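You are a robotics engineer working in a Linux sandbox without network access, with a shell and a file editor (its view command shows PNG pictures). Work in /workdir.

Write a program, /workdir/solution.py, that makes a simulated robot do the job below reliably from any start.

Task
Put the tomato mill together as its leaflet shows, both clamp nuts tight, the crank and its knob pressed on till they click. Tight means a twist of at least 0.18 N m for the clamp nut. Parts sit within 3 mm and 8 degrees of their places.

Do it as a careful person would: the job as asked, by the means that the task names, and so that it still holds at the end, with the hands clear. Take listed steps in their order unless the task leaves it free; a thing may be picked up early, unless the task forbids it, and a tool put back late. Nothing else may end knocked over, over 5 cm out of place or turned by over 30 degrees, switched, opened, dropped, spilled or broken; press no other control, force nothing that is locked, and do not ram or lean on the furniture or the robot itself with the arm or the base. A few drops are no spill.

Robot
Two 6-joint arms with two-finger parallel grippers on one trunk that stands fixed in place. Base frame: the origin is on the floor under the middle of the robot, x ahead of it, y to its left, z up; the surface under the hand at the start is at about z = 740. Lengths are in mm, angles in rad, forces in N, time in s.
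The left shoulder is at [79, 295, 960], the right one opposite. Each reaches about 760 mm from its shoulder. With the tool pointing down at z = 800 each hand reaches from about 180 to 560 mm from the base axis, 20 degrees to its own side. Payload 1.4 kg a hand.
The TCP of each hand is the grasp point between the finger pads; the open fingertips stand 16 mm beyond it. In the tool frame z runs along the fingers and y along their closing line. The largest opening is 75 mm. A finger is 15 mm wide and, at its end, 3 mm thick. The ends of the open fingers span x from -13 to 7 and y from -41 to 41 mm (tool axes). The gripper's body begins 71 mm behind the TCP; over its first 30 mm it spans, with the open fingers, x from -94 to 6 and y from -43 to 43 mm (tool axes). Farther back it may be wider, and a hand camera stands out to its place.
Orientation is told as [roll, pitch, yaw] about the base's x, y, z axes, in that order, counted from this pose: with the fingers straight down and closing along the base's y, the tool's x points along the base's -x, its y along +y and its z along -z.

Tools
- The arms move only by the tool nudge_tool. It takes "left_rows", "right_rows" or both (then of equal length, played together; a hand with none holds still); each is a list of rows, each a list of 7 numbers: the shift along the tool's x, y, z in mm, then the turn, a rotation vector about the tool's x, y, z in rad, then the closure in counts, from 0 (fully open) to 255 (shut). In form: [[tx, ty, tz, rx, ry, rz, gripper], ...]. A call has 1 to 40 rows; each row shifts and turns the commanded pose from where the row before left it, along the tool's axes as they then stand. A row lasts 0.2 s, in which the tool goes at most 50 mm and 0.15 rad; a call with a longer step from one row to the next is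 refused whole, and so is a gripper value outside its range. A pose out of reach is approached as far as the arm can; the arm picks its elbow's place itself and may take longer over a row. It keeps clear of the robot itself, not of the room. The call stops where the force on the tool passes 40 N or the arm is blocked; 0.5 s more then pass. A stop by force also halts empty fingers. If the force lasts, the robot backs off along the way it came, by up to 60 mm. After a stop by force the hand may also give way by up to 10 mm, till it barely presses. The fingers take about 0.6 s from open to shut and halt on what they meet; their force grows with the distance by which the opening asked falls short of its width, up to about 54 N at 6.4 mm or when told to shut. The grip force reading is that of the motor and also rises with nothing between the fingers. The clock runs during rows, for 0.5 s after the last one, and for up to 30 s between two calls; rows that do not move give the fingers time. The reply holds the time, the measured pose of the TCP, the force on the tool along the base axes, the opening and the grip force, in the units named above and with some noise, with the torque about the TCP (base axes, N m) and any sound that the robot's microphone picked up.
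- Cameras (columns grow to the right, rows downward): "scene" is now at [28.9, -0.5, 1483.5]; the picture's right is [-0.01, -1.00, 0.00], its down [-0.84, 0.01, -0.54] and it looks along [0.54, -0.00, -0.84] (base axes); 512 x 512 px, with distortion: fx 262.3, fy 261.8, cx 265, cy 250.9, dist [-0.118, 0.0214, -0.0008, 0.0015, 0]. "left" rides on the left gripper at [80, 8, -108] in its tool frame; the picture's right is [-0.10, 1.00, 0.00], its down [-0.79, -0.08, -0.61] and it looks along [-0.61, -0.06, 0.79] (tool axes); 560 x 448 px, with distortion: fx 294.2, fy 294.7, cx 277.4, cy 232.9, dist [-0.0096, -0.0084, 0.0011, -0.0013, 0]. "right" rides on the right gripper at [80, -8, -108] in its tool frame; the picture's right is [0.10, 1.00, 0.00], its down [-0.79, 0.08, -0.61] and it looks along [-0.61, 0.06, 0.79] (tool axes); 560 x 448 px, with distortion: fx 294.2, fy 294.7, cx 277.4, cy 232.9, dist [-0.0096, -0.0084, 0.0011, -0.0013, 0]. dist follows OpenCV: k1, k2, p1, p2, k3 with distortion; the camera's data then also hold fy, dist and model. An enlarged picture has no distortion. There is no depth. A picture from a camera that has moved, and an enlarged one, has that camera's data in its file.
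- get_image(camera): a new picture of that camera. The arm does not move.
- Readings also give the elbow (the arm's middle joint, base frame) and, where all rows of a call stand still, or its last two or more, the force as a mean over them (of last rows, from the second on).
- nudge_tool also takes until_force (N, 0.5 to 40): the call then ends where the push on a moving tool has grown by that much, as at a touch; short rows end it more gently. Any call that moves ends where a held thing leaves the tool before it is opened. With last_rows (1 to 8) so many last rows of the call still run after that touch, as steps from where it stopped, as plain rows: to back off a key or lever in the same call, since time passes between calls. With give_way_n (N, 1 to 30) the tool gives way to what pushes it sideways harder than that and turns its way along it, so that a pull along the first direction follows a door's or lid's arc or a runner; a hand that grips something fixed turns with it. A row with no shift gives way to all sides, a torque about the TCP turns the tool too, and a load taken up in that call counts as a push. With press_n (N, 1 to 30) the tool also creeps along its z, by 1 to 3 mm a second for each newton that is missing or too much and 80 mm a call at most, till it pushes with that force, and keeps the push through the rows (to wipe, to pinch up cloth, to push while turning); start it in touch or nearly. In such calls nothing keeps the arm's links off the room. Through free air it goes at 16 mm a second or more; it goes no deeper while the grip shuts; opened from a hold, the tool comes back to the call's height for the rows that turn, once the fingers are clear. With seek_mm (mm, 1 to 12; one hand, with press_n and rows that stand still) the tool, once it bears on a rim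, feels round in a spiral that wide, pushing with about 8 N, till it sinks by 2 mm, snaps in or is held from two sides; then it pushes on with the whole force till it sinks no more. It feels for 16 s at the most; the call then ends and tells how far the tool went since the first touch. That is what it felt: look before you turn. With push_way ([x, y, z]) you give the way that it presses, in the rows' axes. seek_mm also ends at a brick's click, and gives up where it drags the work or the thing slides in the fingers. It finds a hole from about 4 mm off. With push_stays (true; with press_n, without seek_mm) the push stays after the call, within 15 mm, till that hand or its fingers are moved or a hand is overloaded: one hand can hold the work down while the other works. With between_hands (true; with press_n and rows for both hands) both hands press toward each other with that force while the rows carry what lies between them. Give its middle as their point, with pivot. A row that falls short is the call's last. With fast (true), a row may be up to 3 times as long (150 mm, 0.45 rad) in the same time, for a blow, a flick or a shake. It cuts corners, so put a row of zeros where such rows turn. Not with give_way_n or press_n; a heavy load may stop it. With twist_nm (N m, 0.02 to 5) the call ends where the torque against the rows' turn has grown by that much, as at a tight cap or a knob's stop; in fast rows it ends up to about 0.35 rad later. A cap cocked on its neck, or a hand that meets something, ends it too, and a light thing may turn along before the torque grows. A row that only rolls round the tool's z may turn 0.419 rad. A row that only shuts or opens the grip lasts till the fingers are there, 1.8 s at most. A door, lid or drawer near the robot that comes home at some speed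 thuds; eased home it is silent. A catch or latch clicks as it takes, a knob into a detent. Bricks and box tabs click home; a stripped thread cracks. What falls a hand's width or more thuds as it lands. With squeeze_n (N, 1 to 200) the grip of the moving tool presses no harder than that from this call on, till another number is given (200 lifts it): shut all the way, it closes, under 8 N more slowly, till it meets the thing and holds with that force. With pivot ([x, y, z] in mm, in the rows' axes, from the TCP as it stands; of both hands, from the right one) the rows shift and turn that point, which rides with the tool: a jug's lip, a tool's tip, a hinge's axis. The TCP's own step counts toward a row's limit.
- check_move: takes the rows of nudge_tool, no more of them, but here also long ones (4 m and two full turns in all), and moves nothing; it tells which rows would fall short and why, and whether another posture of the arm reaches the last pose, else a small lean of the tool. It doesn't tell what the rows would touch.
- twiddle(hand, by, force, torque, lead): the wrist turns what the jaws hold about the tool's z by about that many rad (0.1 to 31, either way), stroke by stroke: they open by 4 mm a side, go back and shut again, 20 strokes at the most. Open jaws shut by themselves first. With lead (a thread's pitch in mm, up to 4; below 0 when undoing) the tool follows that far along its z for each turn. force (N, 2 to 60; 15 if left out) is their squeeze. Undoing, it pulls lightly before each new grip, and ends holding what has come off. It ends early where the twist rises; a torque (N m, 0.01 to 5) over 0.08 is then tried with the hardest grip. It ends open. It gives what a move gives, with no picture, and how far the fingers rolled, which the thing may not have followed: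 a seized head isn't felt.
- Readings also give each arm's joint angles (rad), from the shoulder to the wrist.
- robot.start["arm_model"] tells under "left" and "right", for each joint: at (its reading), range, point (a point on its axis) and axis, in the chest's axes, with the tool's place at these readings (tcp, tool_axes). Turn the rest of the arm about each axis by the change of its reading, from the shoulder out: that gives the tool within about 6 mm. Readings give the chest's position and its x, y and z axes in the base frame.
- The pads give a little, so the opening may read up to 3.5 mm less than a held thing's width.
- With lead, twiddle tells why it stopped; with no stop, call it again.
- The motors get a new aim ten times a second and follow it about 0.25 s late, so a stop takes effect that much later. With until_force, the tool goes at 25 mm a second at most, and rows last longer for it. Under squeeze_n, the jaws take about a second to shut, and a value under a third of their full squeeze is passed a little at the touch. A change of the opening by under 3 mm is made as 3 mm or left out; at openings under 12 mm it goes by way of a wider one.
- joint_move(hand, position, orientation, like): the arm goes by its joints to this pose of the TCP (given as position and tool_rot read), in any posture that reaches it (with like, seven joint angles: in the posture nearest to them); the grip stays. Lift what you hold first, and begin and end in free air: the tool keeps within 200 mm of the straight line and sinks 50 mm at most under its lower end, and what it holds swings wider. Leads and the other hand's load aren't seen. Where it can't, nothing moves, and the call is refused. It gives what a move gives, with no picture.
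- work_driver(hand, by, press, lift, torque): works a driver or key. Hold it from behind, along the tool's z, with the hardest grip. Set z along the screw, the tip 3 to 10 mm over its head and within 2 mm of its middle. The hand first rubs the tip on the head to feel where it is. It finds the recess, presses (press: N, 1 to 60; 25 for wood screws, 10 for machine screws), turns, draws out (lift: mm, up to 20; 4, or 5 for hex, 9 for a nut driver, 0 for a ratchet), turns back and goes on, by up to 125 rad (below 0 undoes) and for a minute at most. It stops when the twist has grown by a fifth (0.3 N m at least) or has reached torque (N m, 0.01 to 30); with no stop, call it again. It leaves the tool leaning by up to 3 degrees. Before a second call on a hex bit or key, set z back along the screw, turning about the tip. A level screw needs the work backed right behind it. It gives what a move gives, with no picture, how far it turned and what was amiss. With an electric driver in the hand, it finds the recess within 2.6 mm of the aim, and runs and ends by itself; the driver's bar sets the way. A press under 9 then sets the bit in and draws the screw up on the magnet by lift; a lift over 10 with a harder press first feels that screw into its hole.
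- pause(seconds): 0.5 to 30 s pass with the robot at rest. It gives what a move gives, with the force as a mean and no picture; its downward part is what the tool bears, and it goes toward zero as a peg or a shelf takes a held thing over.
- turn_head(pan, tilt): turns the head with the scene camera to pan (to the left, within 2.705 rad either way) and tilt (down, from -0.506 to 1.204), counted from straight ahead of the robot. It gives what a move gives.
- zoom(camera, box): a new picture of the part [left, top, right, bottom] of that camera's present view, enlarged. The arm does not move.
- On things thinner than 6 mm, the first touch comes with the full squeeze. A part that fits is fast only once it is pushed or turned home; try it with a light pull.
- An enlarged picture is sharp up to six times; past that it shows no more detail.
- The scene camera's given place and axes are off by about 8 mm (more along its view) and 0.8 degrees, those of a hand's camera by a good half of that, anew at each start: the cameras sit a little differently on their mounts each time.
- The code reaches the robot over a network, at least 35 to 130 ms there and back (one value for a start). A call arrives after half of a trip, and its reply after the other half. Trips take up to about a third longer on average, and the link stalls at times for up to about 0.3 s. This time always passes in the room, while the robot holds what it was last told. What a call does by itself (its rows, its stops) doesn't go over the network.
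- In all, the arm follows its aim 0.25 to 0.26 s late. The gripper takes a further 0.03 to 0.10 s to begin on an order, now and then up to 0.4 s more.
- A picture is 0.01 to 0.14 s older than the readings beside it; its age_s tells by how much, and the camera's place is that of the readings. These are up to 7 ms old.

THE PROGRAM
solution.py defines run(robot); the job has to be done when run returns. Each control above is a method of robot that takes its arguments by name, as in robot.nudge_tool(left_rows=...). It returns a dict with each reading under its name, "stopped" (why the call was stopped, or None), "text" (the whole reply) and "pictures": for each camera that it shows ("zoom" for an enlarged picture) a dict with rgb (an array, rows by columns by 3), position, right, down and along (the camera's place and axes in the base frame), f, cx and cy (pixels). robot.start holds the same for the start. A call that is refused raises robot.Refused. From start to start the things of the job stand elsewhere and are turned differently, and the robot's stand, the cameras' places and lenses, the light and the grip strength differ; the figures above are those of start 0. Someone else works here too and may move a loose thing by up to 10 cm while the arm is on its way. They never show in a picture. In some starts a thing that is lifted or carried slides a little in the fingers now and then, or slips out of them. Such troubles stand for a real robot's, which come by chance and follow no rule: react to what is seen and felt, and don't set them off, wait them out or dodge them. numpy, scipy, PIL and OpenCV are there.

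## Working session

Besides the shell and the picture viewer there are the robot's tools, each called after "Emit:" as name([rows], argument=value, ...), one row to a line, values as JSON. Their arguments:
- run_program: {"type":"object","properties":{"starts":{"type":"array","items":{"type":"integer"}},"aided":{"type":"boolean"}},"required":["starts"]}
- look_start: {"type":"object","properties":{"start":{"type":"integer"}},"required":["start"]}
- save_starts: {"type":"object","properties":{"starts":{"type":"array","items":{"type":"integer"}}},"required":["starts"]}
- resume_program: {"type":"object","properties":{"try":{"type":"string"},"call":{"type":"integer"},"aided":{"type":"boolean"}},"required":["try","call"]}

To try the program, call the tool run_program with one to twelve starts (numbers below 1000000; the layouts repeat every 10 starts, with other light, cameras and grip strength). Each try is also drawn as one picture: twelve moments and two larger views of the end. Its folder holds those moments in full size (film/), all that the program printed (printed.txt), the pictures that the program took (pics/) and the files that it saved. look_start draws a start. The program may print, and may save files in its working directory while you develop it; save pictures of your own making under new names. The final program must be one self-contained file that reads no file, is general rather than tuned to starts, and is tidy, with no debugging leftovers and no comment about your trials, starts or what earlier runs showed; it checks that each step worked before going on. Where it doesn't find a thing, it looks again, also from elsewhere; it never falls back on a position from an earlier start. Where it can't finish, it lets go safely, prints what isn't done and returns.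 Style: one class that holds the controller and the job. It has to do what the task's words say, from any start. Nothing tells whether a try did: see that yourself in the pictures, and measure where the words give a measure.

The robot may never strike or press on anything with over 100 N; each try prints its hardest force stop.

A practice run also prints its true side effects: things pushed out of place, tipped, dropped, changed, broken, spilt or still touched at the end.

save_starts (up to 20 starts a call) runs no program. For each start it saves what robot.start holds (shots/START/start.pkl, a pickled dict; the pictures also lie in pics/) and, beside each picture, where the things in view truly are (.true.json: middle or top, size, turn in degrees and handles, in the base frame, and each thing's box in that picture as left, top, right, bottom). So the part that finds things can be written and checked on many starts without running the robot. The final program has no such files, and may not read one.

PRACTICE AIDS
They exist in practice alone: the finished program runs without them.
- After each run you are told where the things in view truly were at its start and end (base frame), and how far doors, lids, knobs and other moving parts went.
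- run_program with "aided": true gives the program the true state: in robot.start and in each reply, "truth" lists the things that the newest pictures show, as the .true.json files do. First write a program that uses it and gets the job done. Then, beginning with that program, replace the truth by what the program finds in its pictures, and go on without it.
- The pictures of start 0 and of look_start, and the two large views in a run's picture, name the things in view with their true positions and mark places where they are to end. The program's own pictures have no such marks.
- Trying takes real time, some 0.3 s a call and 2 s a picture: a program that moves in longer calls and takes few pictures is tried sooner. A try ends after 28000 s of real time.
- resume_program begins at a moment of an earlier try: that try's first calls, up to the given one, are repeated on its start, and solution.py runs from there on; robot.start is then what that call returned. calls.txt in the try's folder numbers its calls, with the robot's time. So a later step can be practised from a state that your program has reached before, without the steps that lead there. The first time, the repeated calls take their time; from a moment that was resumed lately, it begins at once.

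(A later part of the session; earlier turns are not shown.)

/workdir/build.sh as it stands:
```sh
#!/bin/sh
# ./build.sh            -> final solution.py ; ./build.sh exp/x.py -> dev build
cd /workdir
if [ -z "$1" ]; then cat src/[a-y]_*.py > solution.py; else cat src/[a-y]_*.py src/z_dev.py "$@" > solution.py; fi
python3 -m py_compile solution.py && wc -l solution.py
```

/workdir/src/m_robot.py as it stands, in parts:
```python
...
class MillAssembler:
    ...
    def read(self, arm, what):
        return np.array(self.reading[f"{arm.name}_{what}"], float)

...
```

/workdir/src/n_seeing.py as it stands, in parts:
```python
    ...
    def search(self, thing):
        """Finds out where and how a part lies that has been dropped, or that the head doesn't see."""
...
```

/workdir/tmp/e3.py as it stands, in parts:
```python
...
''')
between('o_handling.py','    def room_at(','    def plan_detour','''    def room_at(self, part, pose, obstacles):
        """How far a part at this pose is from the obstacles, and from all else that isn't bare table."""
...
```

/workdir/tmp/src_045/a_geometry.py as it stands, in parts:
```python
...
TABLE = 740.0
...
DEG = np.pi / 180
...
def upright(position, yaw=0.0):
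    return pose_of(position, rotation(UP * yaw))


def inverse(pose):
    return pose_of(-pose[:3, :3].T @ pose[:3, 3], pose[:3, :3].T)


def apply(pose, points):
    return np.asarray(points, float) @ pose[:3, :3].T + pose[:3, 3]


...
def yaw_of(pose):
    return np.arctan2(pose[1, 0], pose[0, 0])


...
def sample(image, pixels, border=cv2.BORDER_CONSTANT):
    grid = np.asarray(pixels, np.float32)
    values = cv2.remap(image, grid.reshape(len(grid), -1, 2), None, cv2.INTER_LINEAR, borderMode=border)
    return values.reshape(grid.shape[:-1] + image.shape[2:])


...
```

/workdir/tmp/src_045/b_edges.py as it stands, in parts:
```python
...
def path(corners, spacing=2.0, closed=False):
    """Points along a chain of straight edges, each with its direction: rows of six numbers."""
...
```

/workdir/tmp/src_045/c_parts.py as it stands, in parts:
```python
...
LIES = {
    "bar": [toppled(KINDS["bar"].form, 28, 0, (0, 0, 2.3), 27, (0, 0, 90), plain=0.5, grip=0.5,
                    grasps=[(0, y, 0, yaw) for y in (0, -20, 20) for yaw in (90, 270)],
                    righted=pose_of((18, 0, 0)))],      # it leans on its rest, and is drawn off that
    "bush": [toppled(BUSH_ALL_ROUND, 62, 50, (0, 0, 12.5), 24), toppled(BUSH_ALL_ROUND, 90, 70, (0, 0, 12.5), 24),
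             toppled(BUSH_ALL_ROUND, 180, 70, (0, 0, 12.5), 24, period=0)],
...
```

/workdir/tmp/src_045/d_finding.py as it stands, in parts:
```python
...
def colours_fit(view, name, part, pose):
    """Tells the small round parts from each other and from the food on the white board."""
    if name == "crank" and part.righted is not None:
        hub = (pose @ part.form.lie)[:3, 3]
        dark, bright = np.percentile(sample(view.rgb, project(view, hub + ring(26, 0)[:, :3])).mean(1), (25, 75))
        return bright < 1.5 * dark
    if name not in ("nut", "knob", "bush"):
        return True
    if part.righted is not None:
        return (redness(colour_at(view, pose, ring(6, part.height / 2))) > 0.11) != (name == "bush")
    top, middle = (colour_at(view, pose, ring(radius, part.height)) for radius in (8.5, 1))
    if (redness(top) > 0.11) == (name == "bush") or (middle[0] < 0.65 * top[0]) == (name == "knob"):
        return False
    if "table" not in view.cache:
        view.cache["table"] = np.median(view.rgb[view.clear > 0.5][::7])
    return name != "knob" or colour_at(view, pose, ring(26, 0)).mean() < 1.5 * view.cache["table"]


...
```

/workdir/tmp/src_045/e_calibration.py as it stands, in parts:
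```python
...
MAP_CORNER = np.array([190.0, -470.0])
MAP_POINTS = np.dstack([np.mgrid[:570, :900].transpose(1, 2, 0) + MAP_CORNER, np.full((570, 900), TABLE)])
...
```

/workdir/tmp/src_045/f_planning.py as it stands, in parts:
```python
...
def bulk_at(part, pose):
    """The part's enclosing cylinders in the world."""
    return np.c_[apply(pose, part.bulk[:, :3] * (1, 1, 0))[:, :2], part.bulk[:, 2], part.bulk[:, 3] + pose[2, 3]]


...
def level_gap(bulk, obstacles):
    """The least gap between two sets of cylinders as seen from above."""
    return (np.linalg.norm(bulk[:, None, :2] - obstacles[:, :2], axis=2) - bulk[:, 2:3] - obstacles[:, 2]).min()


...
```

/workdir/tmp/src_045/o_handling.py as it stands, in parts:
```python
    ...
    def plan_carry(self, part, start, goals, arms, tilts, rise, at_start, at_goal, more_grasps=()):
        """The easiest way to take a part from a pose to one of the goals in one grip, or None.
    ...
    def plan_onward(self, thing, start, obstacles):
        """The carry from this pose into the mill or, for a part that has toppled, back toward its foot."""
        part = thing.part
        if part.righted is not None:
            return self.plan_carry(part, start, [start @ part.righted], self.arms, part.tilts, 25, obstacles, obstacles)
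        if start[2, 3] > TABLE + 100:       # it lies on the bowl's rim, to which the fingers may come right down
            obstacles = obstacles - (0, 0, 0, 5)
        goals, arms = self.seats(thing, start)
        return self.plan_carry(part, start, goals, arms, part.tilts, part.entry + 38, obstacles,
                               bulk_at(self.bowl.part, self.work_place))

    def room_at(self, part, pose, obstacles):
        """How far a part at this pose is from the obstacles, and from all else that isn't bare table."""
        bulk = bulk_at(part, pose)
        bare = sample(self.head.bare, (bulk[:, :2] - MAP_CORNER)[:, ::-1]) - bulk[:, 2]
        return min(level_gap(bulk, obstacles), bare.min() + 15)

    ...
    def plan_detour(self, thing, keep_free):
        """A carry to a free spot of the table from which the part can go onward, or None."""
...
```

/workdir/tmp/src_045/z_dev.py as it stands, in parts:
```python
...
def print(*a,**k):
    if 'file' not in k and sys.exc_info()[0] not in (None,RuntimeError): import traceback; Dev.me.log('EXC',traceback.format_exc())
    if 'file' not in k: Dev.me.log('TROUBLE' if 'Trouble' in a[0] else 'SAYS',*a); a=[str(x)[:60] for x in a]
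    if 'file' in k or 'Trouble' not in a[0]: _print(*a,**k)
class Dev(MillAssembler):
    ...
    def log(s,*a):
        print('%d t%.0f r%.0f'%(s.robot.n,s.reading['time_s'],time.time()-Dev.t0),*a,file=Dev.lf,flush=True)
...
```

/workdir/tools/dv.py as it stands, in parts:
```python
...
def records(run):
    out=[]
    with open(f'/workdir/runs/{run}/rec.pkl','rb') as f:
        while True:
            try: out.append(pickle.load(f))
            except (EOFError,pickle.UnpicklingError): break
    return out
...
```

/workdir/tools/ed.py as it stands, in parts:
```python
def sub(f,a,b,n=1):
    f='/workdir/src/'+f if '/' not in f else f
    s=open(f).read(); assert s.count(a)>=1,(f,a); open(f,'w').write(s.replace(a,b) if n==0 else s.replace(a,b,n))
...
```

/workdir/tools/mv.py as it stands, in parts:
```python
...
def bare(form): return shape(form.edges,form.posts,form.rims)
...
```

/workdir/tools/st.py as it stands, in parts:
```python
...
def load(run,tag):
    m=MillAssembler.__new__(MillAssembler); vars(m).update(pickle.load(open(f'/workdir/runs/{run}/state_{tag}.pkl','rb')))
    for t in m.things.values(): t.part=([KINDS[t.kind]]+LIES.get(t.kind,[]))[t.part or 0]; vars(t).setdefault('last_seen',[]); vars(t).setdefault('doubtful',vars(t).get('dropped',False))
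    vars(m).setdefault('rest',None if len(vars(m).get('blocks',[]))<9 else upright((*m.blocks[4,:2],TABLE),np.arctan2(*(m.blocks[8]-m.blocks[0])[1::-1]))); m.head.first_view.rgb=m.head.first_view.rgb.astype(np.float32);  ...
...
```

```bash
cd /workdir && W=130 tools/l 046 325 333; echo ...; W=130 tools/l 046 400 427; for s in 130 132 133 134; do W=140 tools/l 045_start$s | grep "TRUTH" | cut -c1-40 | tr '\n' ' '; echo; done
```

```text
325 t668 mv1 l [397.3 99.3 890.3] y-29.0 l0.5 lag [1.3 0.6 -3.0] F [0.1 0.0 -0.1] Fm [] w 26.7 
326 t668 mv1 l [397.9 98.8 888.2] y-28.9 l0.5 lag [0.4 1.0 -2.9] F [-0.5 0.1 0.3] Fm [] w 26.7 
327 t669 mv1 l [397.0 98.4 886.8] y-29.0 l0.4 lag [1.0 1.5 -3.5] F [-2.8 0.9 -0.5] Fm [] w 26.7 
328 t670 mv1 l [397.9 99.1 885.0] y-28.9 l0.5 lag [0.0 1.1 -3.7] F [-0.6 -0.1 -0.5] Fm [] w 26.7 
329 t671 mv1 l [397.6 99.5 882.6] y-28.8 l0.9 lag [-0.1 0.7 -6.4] F [2.9 -1.7 3.9] Fm [] w 26.7 
330 t672 mv1 l [397.4 99.5 882.4] y-28.8 l1.2 lag [-0.2 0.5 -8.7] F [-1.2 0.1 3.2] Fm [] w 26.7 
330 t672 SUNK nut 1 height 5.7 miss [-0.7 -0.3 -5.7 0.4 0.4 -0.0]
331 t672 mv1 l [397.3 99.5 882.9] y-28.8 l1.2 lag [0.1 0.0 -3.5] F [-0.3 -0.1 0.5] Fm [] w 26.7 
332 t673 grip r [252.3 -451.5 999.7] y-29.6 l0.8 lag [-1.1 1.5 0.2] F [-0.3 0.5 1.1] Fm [0.1 0.2 -0.3] w 50.5 
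333 t678 mv21 r [402.7 -135.4 903.7] y91.5 l35.4 lag [-0.4 1.2 -5.3] F [-1.5 -1.3 -1.3] Fm [] w 50.5 
...
400 t798 grip l [397.7 103.5 882.4] y-138.2 l0.2 lag [-1.0 -0.5 -1.9] F [-1.0 0.7 0.0] Fm [-1.2 0.8 -0.5] w 41.6 
401 t802 mv14 l [397.9 101.7 881.5] y78.2 l0.3 lag [-1.2 1.3 -0.9] F [0.1 0.2 0.1] Fm [] w 41.6 
402 t803 mv1 l [397.0 100.8 880.2] y78.6 l0.1 lag [-1.0 0.1 -1.5] F [0.3 0.7 0.1] Fm [] w 41.6 
403 t804 mv1 l [397.3 101.0 880.2] y78.6 l0.1 lag [-1.1 -1.4 -2.2] F [-3.2 1.3 -0.9] Fm [] w 41.6 
404 t804 grip l [395.5 100.1 880.9] y78.4 l0.4 lag [0.7 -0.5 -2.9] F [-1.2 0.9 0.6] Fm [-0.2 0.8 0.4] w 26.7 
405 t814 mv28 l [397.8 105.0 880.9] y-128.4 l0.4 lag [0.0 0.0 0.0] F [-0.7 1.2 -0.1] Fm [] w 26.7 {'stopped': 'stopped in row 28 (
406 t814 mv1 l [397.8 104.9 880.9] y-128.3 l0.4 lag [0.0 0.1 -0.0] F [-0.7 0.9 -1.2] Fm [-0.8 0.8 -0.3] w 26.7 
407 t815 grip l [397.7 104.9 880.9] y-128.2 l0.4 lag [0.1 0.1 -0.0] F [-1.1 1.1 -1.4] Fm [-1.1 0.8 -0.6] w 41.6 
408 t818 mv7 l [396.9 103.6 881.7] y-19.4 l0.3 lag [0.9 1.4 -0.8] F [-4.7 1.4 -1.0] Fm [] w 41.6 
409 t818 mv1 l [397.2 101.8 880.1] y-19.0 l0.4 lag [0.7 -0.3 -1.2] F [-4.1 2.2 -0.8] Fm [] w 41.6 
410 t819 mv1 l [399.0 99.2 879.3] y-19.1 l0.2 lag [-1.1 0.1 -1.2] F [0.0 0.1 -0.3] Fm [] w 41.6 
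411 t820 grip l [399.4 100.8 879.8] y-19.4 l0.4 lag [-1.5 -1.5 -1.7] F [0.2 0.2 -0.4] Fm [-0.2 0.1 0.1] w 26.4 
412 t825 mv30 l [398.6 100.7 879.5] y-60.4 l0.3 lag [0.0 0.0 0.0] F [-0.3 2.0 -1.7] Fm [] w 26.4 {'stopped': 'stopped in row 13 (l
413 t826 mv1 l [398.7 100.7 879.5] y-60.3 l0.5 lag [-0.1 0.0 -0.0] F [-0.1 1.3 -0.5] Fm [-0.7 1.2 -1.0] w 26.4 
414 t827 grip l [398.2 100.5 879.5] y-59.7 l0.4 lag [0.3 0.2 -0.0] F [-1.1 0.1 -0.3] Fm [-1.3 1.2 -0.4] w 42.2 
415 t829 mv7 l [398.6 98.4 878.5] y49.1 l0.4 lag [-0.0 2.3 1.0] F [-0.7 0.2 0.8] Fm [] w 42.2 
416 t830 mv1 l [396.8 100.0 879.5] y49.3 l0.4 lag [0.4 1.3 0.7] F [1.5 -0.8 0.3] Fm [] w 42.2 
417 t831 grip l [394.6 101.7 879.1] y49.4 l0.5 lag [2.6 -0.4 1.1] F [2.0 -0.5 0.5] Fm [2.4 -1.4 0.8] w 26.4 
418 t832 mv48 l [395.0 102.0 879.2] y43.5 l0.8 lag [0.0 0.0 0.0] F [0.5 -0.5 -0.3] Fm [] w 26.4 {'stopped': 'stopped in row 3 (lef
419 t833 mv1 l [395.0 101.9 879.1] y43.5 l0.8 lag [-0.0 0.1 0.1] F [0.0 1.0 1.0] Fm [0.1 0.7 1.7] w 26.4 
420 t834 mv1 r [399.4 -103.5 859.7] y91.0 l35.9 lag [0.6 -1.2 0.0] F [-0.1 -0.9 2.1] Fm [] w 27.7 
421 t835 grip r [398.5 -102.8 859.6] y90.6 l35.8 lag [1.5 -1.8 0.1] F [0.9 -1.7 0.4] Fm [-0.1 -0.7 -0.1] w 49.8 
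422 t837 mv4 r [397.6 -126.6 893.0] y90.0 l37.0 lag [3.8 -4.4 3.2] F [-0.2 0.0 -0.9] Fm [] w 49.8 
423 t837 mv1 l [394.8 101.9 879.3] y43.6 l0.8 lag [-0.0 0.0 0.1] F [-0.2 0.6 0.5] Fm [] w 26.4 
424 t838 grip l [395.1 101.6 879.2] y44.1 l0.7 lag [-0.3 0.3 0.2] F [1.8 -0.8 -1.1] Fm [1.2 -0.4 0.1] w 41.6 
425 t840 mv3 l [393.0 102.1 903.1] y43.9 l1.2 lag [1.5 0.2 3.0] F [-3.8 1.9 -0.9] Fm [] w 41.6 
426 t841 mv2 l [391.9 103.1 913.3] y44.4 l1.8 lag [1.1 -1.0 4.7] F [-0.9 0.1 -0.4] Fm [] w 41.6 
427 t841 fit track_mill [396.5 7.7 740.7] y-1.7 l0.0 share 0.49 n637
427 t841 fit nut [396.1 104.1 858.2] y152.5 l0.0 share 0.48 n185
427 t841 IN BOWL nut 1 [-96.5 0.3 117.5] y-118.0 l0.0 seat [-96.6 0.2 117.5] y170.0 l0.0 turned 40.5
146 t251 TRUTH bowl [448 12] y-177 t0 z[ 184 t293 TRUTH bowl [448 12] y-177 t0 z[ 227 t334 TRUTH bowl [448 12] y-177 t0 z[ 267 t380 TRUTH bowl [448 12] y-177 t0 z[ 394 t584 TRUTH bowl [444 4] y-179 t0 z[7 509 t776 TRUTH bowl [442 7] y179 t0 z[74 545 t820 TRUTH bowl [442 7] y179 t0 z[74 579 t856 TRUTH bowl [442 7] y179 t0 z[74 580 t856 TRUTH bowl [442 7] y179 t0 z[74 585 t865 TRUTH bowl [442 7] y179 t0 z[74 
137 t245 TRUTH bowl [453 -4] y-178 t0 z[ 167 t279 TRUTH bowl [453 -4] y-178 t0 z[ 204 t315 TRUTH bowl [453 -4] y-178 t0 z[ 212 t325 TRUTH bowl [453 -4] y-178 t0 z[ 258 t388 TRUTH bowl [453 -4] y-178 t0 z[ 376 t584 TRUTH bowl [450 -9] y-179 t0 z[ 501 t784 TRUTH bowl [449 -8] y180 t0 z[7 562 t867 TRUTH bowl [449 -8] y180 t0 z[7 599 t905 TRUTH bowl [449 -8] y180 t0 z[7 600 t905 TRUTH bowl [449 -8] y180 t0 z[7 605 t914 TRUTH bowl [449 -8] y180 t0 z[7 
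144 t259 TRUTH bowl [447 12] y-177 t0 z[ 176 t300 TRUTH bowl [447 12] y-177 t0 z[ 221 t348 TRUTH bowl [447 12] y-177 t0 z[ 258 t390 TRUTH bowl [447 12] y-177 t0 z[ 381 t584 TRUTH bowl [446 8] y-178 t0 z[7 507 t782 TRUTH bowl [445 10] y-179 t0 z[ 563 t855 TRUTH bowl [445 10] y-179 t0 z[ 598 t890 TRUTH bowl [445 10] y-179 t0 z[ 599 t890 TRUTH bowl [445 10] y-179 t0 z[ 604 t899 TRUTH bowl [445 10] y-179 t0 z[ 
129 t235 TRUTH bowl [442 8] y-178 t0 z[7 163 t276 TRUTH bowl [442 8] y-178 t0 z[7 199 t314 TRUTH bowl [442 8] y-178 t0 z[7 231 t350 TRUTH bowl [442 8] y-178 t0 z[7 345 t555 TRUTH bowl [437 1] y-179 t0 z[7 466 t760 TRUTH bowl [436 4] y179 t0 z[74 509 t815 TRUTH bowl [436 4] y179 t0 z[74 552 t862 TRUTH bowl [436 4] y179 t0 z[74 553 t862 TRUTH bowl [436 4] y179 t0 z[74 558 t871 TRUTH bowl [436 4] y179 t0 z[74 
```

```bash
cd /workdir && sed -n 50,79p src/d_finding.py; cat src/f_planning.py
```

```text
def find(view, name, part, area, height=TABLE):
    """Likely poses of a part that rests at this height within the area, as (score, pose)."""
    lying = part.righted is not None and part.period
    turns = np.arange(0, 360, 6 if name == "crank" else 15) * DEG if lying else [90 * DEG]
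    for pose in candidates(view, part.core, height, area, 4 if name in ("bowl", "disc") else 25, turns):
        if colours_fit(view, name, part, pose):
            pose, _ = best_match(view, part.form, pose, 2.5, turns_within(part, 9 if lying else 180))
            pose = refine(view, part.form, pose, [2, 2, 0, 0, 0, 3 * DEG * bool(part.period)], slack=1.5).pose
            score = best_match(view, part.form, pose, 0)[1]
            if score > part.plain:
                yield score, pose


def behind(view, obstacles):
    """A map of the table that is 1 where these cylinders stand or hide it from the view."""
    chart = np.zeros(MAP_POINTS.shape[:2], np.uint8)
    for x, y, radius, top in obstacles[obstacles[:, 3] > TABLE]:
        ends = (on_level(view, project(view, [(x, y, TABLE), (x, y, top)]), TABLE)[:, :2] - MAP_CORNER)[:, ::-1]
        cv2.line(chart, *ends.round().astype(int).tolist(), 1, int(2.2 * radius) + 6)
    return chart


def open_table(view, obstacles):
    """A map of how far each place is from anything that is neither bare table nor one of these obstacles."""
    known = cv2.dilate(behind(view, obstacles), cv2.getStructuringElement(cv2.MORPH_ELLIPSE, (25, 25)))
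    return cv2.distanceTransform(table_grain(view)[1].astype(np.uint8) | known, cv2.DIST_L2, 3)




# ---------------------------------------------------------------- reach and room

LEAST_ELBOW = 0.78      # a straighter arm doesn't follow its readings


def hand_spheres(width):
    """Spheres (x, y, z, radius) in the tool's frame that enclose fingers, gripper, camera and wrist."""
    spheres = [(87, 0, -117, 28), (55, 0, -118, 14), (25, 0, -118, 14), (-44, 0, -125, 38), (-44, 0, -160, 38)]
    spheres += [(-80, side * (width / 2 + 10), -60, 11) for side in (-1, 1)]
    spheres += [(x, y, -82, 19) for x in (-10, -33, -56, -79) for y in (-30, 0, 30)]
    spheres += [(x, y, z, 50) for x, y, z in ring(70, -185, -44, 8)[:, :3]]
    for z, back, radius in ((13, -6, 3), (5, -12, 4), (-5, -20, 5), (-20, -30, 7), (-38, -42, 10), (-56, -56, 14)):
        spheres += [(x, side * (width / 2 + radius * 0.8), z, radius)
                    for x in np.linspace(7 - radius, back, 4) for side in (-1, 1)]
    return np.array(spheres, float)


def part_spheres(part, hold):
    """Spheres round the underside of a part that has this pose in the tool's frame."""
    points = np.vstack([ring(radius - 3, 3, count=12)[:, :3] + (x, y, 0) for x, y, radius, _ in part.bulk])
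    return np.c_[apply(hold, points), np.full(len(points), 3.0)]


def bulk_at(part, pose):
    """The part's enclosing cylinders in the world."""
    return np.c_[apply(pose, part.bulk[:, :3] * (1, 1, 0))[:, :2], part.bulk[:, 2], part.bulk[:, 3] + pose[2, 3]]


def clearance(tools, spheres, obstacles):
    """For each of a stack of tool poses, the least gap between the spheres and the obstacles."""
    gaps = []
    for tool in tools:
        centres = apply(tool, spheres[:, :3])
        aside = np.linalg.norm(centres[:, None, :2] - obstacles[:, :2], axis=2) - obstacles[:, 2]
        above = centres[:, 2:] - obstacles[:, 3]
        gap = np.where((aside > 0) & (above > 0), np.hypot(aside, above), np.maximum(aside, above)).min(1)
        gap = np.minimum(gap, np.maximum(centres[:, 0] - 175, centres[:, 2] - 885))     # the robot's own plate
        gap[0] = min(gap[0], centres[0, 2] - TABLE - 15)                                # the camera over the table
        gap[:7] = np.minimum(gap[:7], centres[:7, 2] - TABLE)                           # and the fingers' heels
        gaps.append((gap - spheres[:, 3]).min())
    return np.array(gaps)


def level_gap(bulk, obstacles):
    """The least gap between two sets of cylinders as seen from above."""
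    return (np.linalg.norm(bulk[:, None, :2] - obstacles[:, :2], axis=2) - bulk[:, 2:3] - obstacles[:, 2]).min()


def joint_room(arm, tools):
    """For a stack of true tool poses, how far (rad) the nearest joint is from its limit."""
    shoulder = pose_of(arm.chain.points[0])
    plain = shoulder @ inverse(displaced(shoulder, arm.errors[12:])) @ tools @ pose_of(-arm.errors[6:9])
    angles = rough_joints(arm.chain, plain)
    low, high = arm.chain.limits.T + np.abs(arm.errors[:6]) * [[1], [-1]] + [[0.06], [-0.06]]
    low[2] = LEAST_ELBOW
    return np.minimum(angles - low, high - angles).min(-1)


def grasp_at(part, place, yaw, tilt):
    """The tool's pose for gripping a part whose foot is at this place."""
    axes, ahead = tool_axes(yaw, tilt), 5 * np.clip(tilt / (25 * DEG), -1, 1)
    tip = place + UP * (part.grip + (6.5 - abs(ahead)) * abs(np.sin(tilt)))
    return pose_of(tip - axes @ (ahead, 0, 16), axes)


def tab_grasp(side, tilt):
    """The tool's pose in the bowl's frame for gripping one of its two tabs from outside."""
    return grasp_at(KINDS["bowl"], np.array([side * 106.0, 0, 0]), (side + 1) * np.pi / 2, tilt)


def raised(tools, height):
    return tools + np.outer([0, 0, height, 0], [0, 0, 0, 1])


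def grasp_costs(arm, tools, rise, spheres, obstacles):
    """How awkward each of these grasps is, coming down on it from `rise` above; infinite if it can't be."""
    room = np.minimum(joint_room(arm, tools), joint_room(arm, raised(tools, rise)))
    costs, able = np.full(len(tools), np.inf), np.flatnonzero(room > 0)
    gaps = clearance(tools[able], spheres, obstacles)
    roll = rough_joints(arm.chain, tools[able])[:, 5]
    tightness = 30 * np.maximum(0.2 - room[able], 0) + np.maximum(20 - gaps, 0)
    costs[able] = np.where(gaps > 5, 4 * roll ** 2 + tightness, np.inf)
    return costs


def drawn_in(arm, tool):
    """The pose itself, or the nearest one toward the shoulder that the arm can take."""
    inward = unit((arm.chain.points[0] - tool[:3, 3]) * (1, 1, 0))
    for k in range(25):
        pose = displaced(tool, np.r_[3 * k * inward, k * DEG * np.cross(UP, inward)])
        if joint_room(arm, pose) > 0:
            break
    return pose


def joint_route(chain, stations, pace=34.0):
    """Postures, one a row, that lead through these ones with the joints turning evenly."""
    route = []
    for start, end in zip(stations, stations[1:]):
        poses = [forward(chain, posture)[0] for posture in np.linspace(start, end, 7)]
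        steps = np.array([step_between(a, b) for a, b in zip(poses, poses[1:])])
        longest = max(np.linalg.norm(steps[:, :3], axis=1).max(), 280 * np.linalg.norm(steps[:, 3:], axis=1).max())
        route += list(np.linspace(start, end, int(6 * longest / pace) + 2)[1:])
    return route
```

```bash
cd /workdir && cat > tmp/e.py <<'EOF'
import sys; sys.path.insert(0,'tools')
from ed import *
sub('o_handling.py','''        if part.righted is not None:
            return self.plan_carry(part, start, [start @ part.righted]''','''        if part.righted is not None:        # this brings the fingers' heels down to the table
            obstacles = np.vstack([obstacles, clutter_around(self.head.bare, bulk_at(part, start))])
            return self.plan_carry(part, start, [start @ part.righted]''')
s=open('src/d_finding.py').read().rstrip('\n')
s+='''


def clutter_around(bare, bulk):
    """Low cylinders on what isn't bare table, such as the food, within a hand's length of a part's own cylinders."""
    places = MAP_POINTS[::12, ::12][bare[::12, ::12] == 0][:, :2]
    gaps = (np.linalg.norm(places[:, None] - bulk[:, :2], axis=2) - bulk[:, 2]).min(1)
    return np.c_[places, np.tile((8, TABLE + 20), (len(places), 1))][(gaps > 35) & (gaps < 140)]
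'''
open('src/d_finding.py','w').write(s)
EOF
python3 tmp/e.py; cat tools/st.py; grep -l "lie [1-9]" runs/0[34]*/log.txt | tr '\n' ' '
```

```text
from dv import *
def load(run,tag):
    m=MillAssembler.__new__(MillAssembler); vars(m).update(pickle.load(open(f'/workdir/runs/{run}/state_{tag}.pkl','rb')))
    for t in m.things.values(): t.part=([KINDS[t.kind]]+LIES.get(t.kind,[]))[t.part or 0]; vars(t).setdefault('last_seen',[]); vars(t).setdefault('doubtful',vars(t).get('dropped',False))
    vars(m).setdefault('rest',None if len(vars(m).get('blocks',[]))<9 else upright((*m.blocks[4,:2],TABLE),np.arctan2(*(m.blocks[8]-m.blocks[0])[1::-1]))); m.head.first_view.rgb=m.head.first_view.rgb.astype(np.float32); return m
def view_at(m,R,c):
    r=R[c]; arm=m.arms[HANDS.index(r[1]['camera'])]; m.reading=next(R[k][2] for k in range(c,-1,-1) if R[k][0] in('nudge_tool','start')); m.picture=lambda *a:pic(r[2]); return arm,m.look(arm)
def resurvey(m,R,last=None):
    last=last or [i for i,r in enumerate(R) if r[0]=='zoom' and r[1]['camera']=='scene'][-1]
    it=iter(range(last-5,last+1)); m.picture=lambda *a:pic(R[next(it)][2]); m.park=lambda a:None; m.survey()
runs/031_start79/log.txt runs/032_start73/log.txt runs/033_start90/log.txt runs/033_start93/log.txt runs/033_start94/log.txt runs/033_start96/log.txt runs/033_start97/log.txt runs/033_start98/log.txt runs/034_start92/log.txt runs/035_start90/log.txt runs/044_start122/log.txt runs/044_start124/log.txt runs/046_start141/log.txt 
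```

```bash
cd /workdir && grep -c clutter_around src/*.py | grep -v ":0"; cat > tmp/cl.py <<'EOF'
import sys,re,time; sys.path.insert(0,'/workdir/tools')
import dv
from st import *
real=dv.clutter_around
for run in sys.argv[1:]:
    L=open(f'/workdir/runs/{run}/log.txt').read().split('\n'); R=records(f'/workdir/runs/{run}') if False else None
    for i,l in enumerate(L):
        g=re.search(r'^(\d+) .*FOUND (\w+(?: \d)?) \[[^\]]*\] \[([^\]]*)\] y(\S+) l\S+ lie (\d+)',l)
        if not g or g.group(5)=='0': continue
        tag=next((re.search(r'STATE (\w+)',x).group(1) for x in L[i:] if ' STATE ' in x),None)
        try: m=load(run,tag)
        except Exception as e: print(run,tag,e); continue
        t=m.things[g.group(2)]; t.hold=t.in_bowl=None
        t.part=min(LIES[t.kind],key=lambda p:abs(np.degrees(np.arccos(np.clip(p.form.lie[2,2],-1,1)))-float(g.group(5))))
        t.pose=upright([float(x) for x in g.group(3).split()],float(g.group(4))*DEG)
        out=[]
        for f in (lambda b,k:np.zeros((0,4)),real):
            dv.clutter_around=f; t0=time.time()
            p=m.plan_onward(t,t.pose,m.obstacles(t)); d=m.plan_detour(t,bulk_at(m.bowl.part,m.work_place)+(0,0,20,0))
            out.append('here %s detour %s %.1fs'%(p and round(p.cost),d and (d.goal[:2,3].round().tolist(),round(yaw_of(d.goal)/DEG)),time.time()-t0))
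        print(run,g.group(1),t.name,g.group(5),g.group(3),'room %.0f'%m.room_at(t.part,t.pose,m.obstacles(t)),' || '.join(out),flush=True)
EOF
python3 tmp/cl.py 046_start141 044_start122 044_start124 035_start90 034_start92 033_start93 033_start94 033_start96 033_start97 033_start98 031_start79 2>&1 | cut -c1-220
```

```text
src/d_finding.py:1
src/o_handling.py:1
046_start141 15 bush 90 414.7 14.2 740.0 room -48 here None detour None 0.3s || here None detour None 0.2s
046_start141 19 bush 90 416.3 15.7 740.0 room -46 here None detour None 0.2s || here None detour None 0.2s
046_start141 47 bush 90 340.4 380.8 740.0 room 12 here 29 detour ([360.0, 300.0], 64) 65.2s || here 29 detour None 60.2s
046_start141 170 bush 90 340.4 381.3 740.0 room 12 here 28 detour ([360.0, 300.0], 64) 55.9s || here 28 detour ([380.0, -200.0], -16) 49.9s
046_start141 194 bush 90 333.4 306.1 740.0 room 12 here None detour ([360.0, 380.0], 142) 4.2s || here None detour ([340.0, 380.0], 62) 6.5s
046_start141 214 bush 90 360.7 378.6 740.0 room 50 here 28 detour ([360.0, 380.0], -138) 5.5s || here None detour ([360.0, 380.0], 102) 8.1s
044_start122 407 crank 90 346.5 150.4 740.0 room 12 here None detour ([320.0, 340.0], 147) 3.1s || here None detour ([340.0, 360.0], -133) 4.2s
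044_start122 428 crank 90 322.4 340.0 740.0 room 67 here 25 detour ([320.0, 340.0], -132) 1.3s || here 44 detour ([320.0, 320.0], -132) 1.6s
044_start122 489 knob 84 350.4 234.8 740.0 room 12 here None detour ([340.0, 360.0], 82) 4.6s || here None detour ([340.0, 360.0], 82) 5.5s
044_start122 509 knob 84 340.6 359.6 740.0 room 69 here 23 detour ([340.0, 380.0], 82) 1.7s || here 23 detour ([340.0, 380.0], 82) 2.2s
044_start124 295 crank 90 364.1 189.6 740.0 room 12 here 48 detour ([340.0, 340.0], 19) 2.5s || here 48 detour ([300.0, 340.0], 59) 2.6s
044_start124 316 crank 90 338.4 345.8 740.0 room 70 here 19 detour ([340.0, 340.0], 18) 1.7s || here 35 detour ([340.0, 360.0], -62) 1.8s
035_start90 22 crank 90 248.1 169.4 740.0 room 12 here None detour ([340.0, 320.0], -132) 3.8s || here None detour ([340.0, 320.0], -132) 4.7s
035_start90 44 crank 90 320.2 319.8 740.0 room 68 here 41 detour ([320.0, 320.0], -131) 2.3s || here None detour ([340.0, 320.0], -131) 2.4s
034_start92 15 bar 28 536.6 -345.8 740.0 room 6 here 14 detour ([420.0, -280.0], 90) 2.2s || here 14 detour ([420.0, -280.0], 90) 2.2s
033_start93 302 bush 90 276.8 205.1 740.0 room 12 here None detour ([360.0, 300.0], -132) 6.2s || here None detour ([340.0, 280.0], 68) 7.9s
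033_start93 322 bush 90 340.3 299.0 740.0 room 86 here None detour ([360.0, 300.0], -132) 2.9s || here None detour ([340.0, 320.0], -92) 3.7s
033_start93 463 crank 90 535.9 198.6 740.0 room 12 here None detour ([380.0, 320.0], 178) 2.0s || here None detour ([380.0, 320.0], 178) 1.3s
033_start93 486 crank 90 379.7 322.3 740.0 room 75 here 26 detour ([380.0, 320.0], 177) 1.2s || here 26 detour ([380.0, 320.0], 177) 1.2s
033_start93 543 crank 90 471.3 233.9 740.0 room 12 here 21 detour ([380.0, 320.0], -30) 0.9s || here 25 detour ([380.0, 320.0], -30) 1.0s
033_start93 563 crank 90 401.5 340.4 740.0 room 34 here 6 detour ([380.0, 340.0], -30) 0.9s || here 6 detour ([380.0, 340.0], -30) 1.0s
033_start94 450 crank 90 510.5 259.5 740.0 room 12 here None detour ([340.0, 320.0], -156) 1.6s || here None detour ([340.0, 320.0], -156) 1.3s
033_start94 482 crank 90 514.0 258.1 740.0 room 12 here None detour ([340.0, 300.0], -157) 1.2s || here None detour ([340.0, 320.0], -157) 1.3s
033_start94 505 crank 90 340.1 280.0 740.0 room 53 here None detour ([340.0, 300.0], -157) 1.3s || here None detour ([340.0, 300.0], -157) 1.5s
033_start96 477 crank 171 536.3 215.3 740.0 room 12 here None detour ([320.0, 380.0], 133) 1.9s || here None detour ([340.0, 380.0], 93) 2.0s
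033_start97 431 crank 90 506.1 305.0 740.0 room 12 here 17 detour ([340.0, 360.0], -36) 2.8s || here 30 detour ([340.0, 340.0], -36) 3.7s
033_start97 452 crank 90 337.7 359.5 740.0 room 44 here 14 detour ([340.0, 360.0], -37) 2.2s || here 27 detour ([340.0, 340.0], -37) 4.0s
033_start98 489 crank 90 552.4 137.7 740.0 room 12 here None detour ([360.0, 220.0], -137) 2.4s || here None detour ([360.0, 220.0], -137) 1.9s
033_start98 509 crank 90 339.3 204.4 740.0 room 90 here 27 detour ([340.0, 220.0], -176) 1.4s || here 33 detour ([340.0, 220.0], -176) 1.4s
031_start79 20 crank 90 491.7 274.1 740.0 room 12 here None detour ([340.0, 260.0], -136) 1.3s || here None detour ([340.0, 260.0], -136) 1.3s
031_start79 42 crank 90 341.8 259.0 740.0 room 22 here None detour ([340.0, 260.0], -136) 1.1s || here None detour ([340.0, 260.0], -136) 1.4s
```

```bash
cd /workdir && cp tmp/src_045/d_finding.py src/d_finding.py && cp tmp/src_045/o_handling.py src/o_handling.py && cat > tmp/e.py <<'EOF'
import sys; sys.path.insert(0,'tools')
from ed import *
sub('o_handling.py','''            return self.plan_carry(part, start, [start @ part.righted], self.arms, part.tilts, 25, obstacles, obstacles)
''','''            plan = self.plan_carry(part, start, [start @ part.righted], self.arms, part.tilts, 25, obstacles, obstacles)
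            if plan:                        # the fingers' heels come down low, and had better do so on bare table
                heels = apply(plan.goal @ inverse(start) @ plan.pick, [(-80, 0, -60)])
                plan.cost += max(55 - self.bare_around(heels)[0], 0)
            return plan
''')
sub('o_handling.py','''    def room_at(self''','''    def bare_around(self, places):
        """How far the table is bare round each of these places."""
        return sample(self.head.bare, (places[:, :2] - MAP_CORNER)[:, ::-1])

    def room_at(self''')
sub('o_handling.py','''        bare = sample(self.head.bare, (bulk[:, :2] - MAP_CORNER)[:, ::-1]) - bulk[:, 2]
        return min(level_gap(bulk, obstacles), bare.min() + 15)''','''        return min(level_gap(bulk, obstacles), (self.bare_around(bulk) - bulk[:, 2]).min() + 15)''')
EOF
python3 tmp/e.py; python3 - <<'EOF'
import re
s=open('/workdir/tmp/cl.py').read()
s=s.replace("real=dv.clutter_around\n","").replace("for f in (lambda b,k:np.zeros((0,4)),real):","for f in (0,):").replace("dv.clutter_around=f; ","")
s=s.replace("            out.append(","            o=d and m.plan_onward(t,d.goal,m.obstacles(t)); out.append('heels %s'%(o and m.bare_around(apply(o.goal@inverse(d.goal)@o.pick,[(-80,0,-60)])).round()))\n            out.append(")
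open('/workdir/tmp/cl.py','w').write(s)
EOF
timeout 400 python3 tmp/cl.py 046_start141 044_start122 044_start124 035_start90 034_start92 033_start97 2>&1 | cut -c1-220
```

```text
046_start141 15 bush 90 414.7 14.2 740.0 room -48 heels None || here None detour None 0.1s
046_start141 19 bush 90 416.3 15.7 740.0 room -46 heels None || here None detour None 0.1s
046_start141 47 bush 90 340.4 380.8 740.0 room 12 heels [44.] || here 84 detour ([360.0, 300.0], 64) 31.3s
046_start141 170 bush 90 340.4 381.3 740.0 room 12 heels [45.] || here 83 detour ([360.0, 300.0], 64) 38.5s
046_start141 194 bush 90 333.4 306.1 740.0 room 12 heels [52.] || here None detour ([360.0, 380.0], 62) 4.1s
046_start141 214 bush 90 360.7 378.6 740.0 room 50 heels [63.] || here 83 detour ([360.0, 380.0], 102) 8.6s
044_start122 407 crank 90 346.5 150.4 740.0 room 12 heels [34.] || here None detour ([320.0, 320.0], -133) 4.3s
044_start122 428 crank 90 322.4 340.0 740.0 room 67 heels [35.] || here 80 detour ([320.0, 320.0], -132) 1.8s
044_start122 489 knob 84 350.4 234.8 740.0 room 12 heels [80.] || here None detour ([340.0, 360.0], 82) 5.0s
044_start122 509 knob 84 340.6 359.6 740.0 room 69 heels [81.] || here 23 detour ([340.0, 380.0], 82) 1.3s
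044_start124 295 crank 90 364.1 189.6 740.0 room 12 heels [89.] || here 98 detour ([300.0, 340.0], 59) 1.4s
044_start124 316 crank 90 338.4 345.8 740.0 room 70 heels [61.] || here 40 detour ([340.0, 360.0], -62) 1.0s
035_start90 22 crank 90 248.1 169.4 740.0 room 12 heels [23.] || here None detour ([320.0, 320.0], -132) 2.3s
035_start90 44 crank 90 320.2 319.8 740.0 room 68 heels [88.] || here 96 detour ([320.0, 320.0], -92) 1.3s
034_start92 15 bar 28 536.6 -345.8 740.0 room 6 heels [126.] || here 14 detour ([420.0, -280.0], 90) 1.2s
033_start97 431 crank 90 506.1 305.0 740.0 room 12 heels [31.] || here 72 detour ([340.0, 360.0], -36) 1.8s
033_start97 452 crank 90 337.7 359.5 740.0 room 44 heels [44.] || here 40 detour ([320.0, 380.0], 43) 1.8s
```

```bash
cd /workdir && ./build.sh exp/early.py && awk 'length>120' src/[a-y]_*.py
```

```text
2113 solution.py
```

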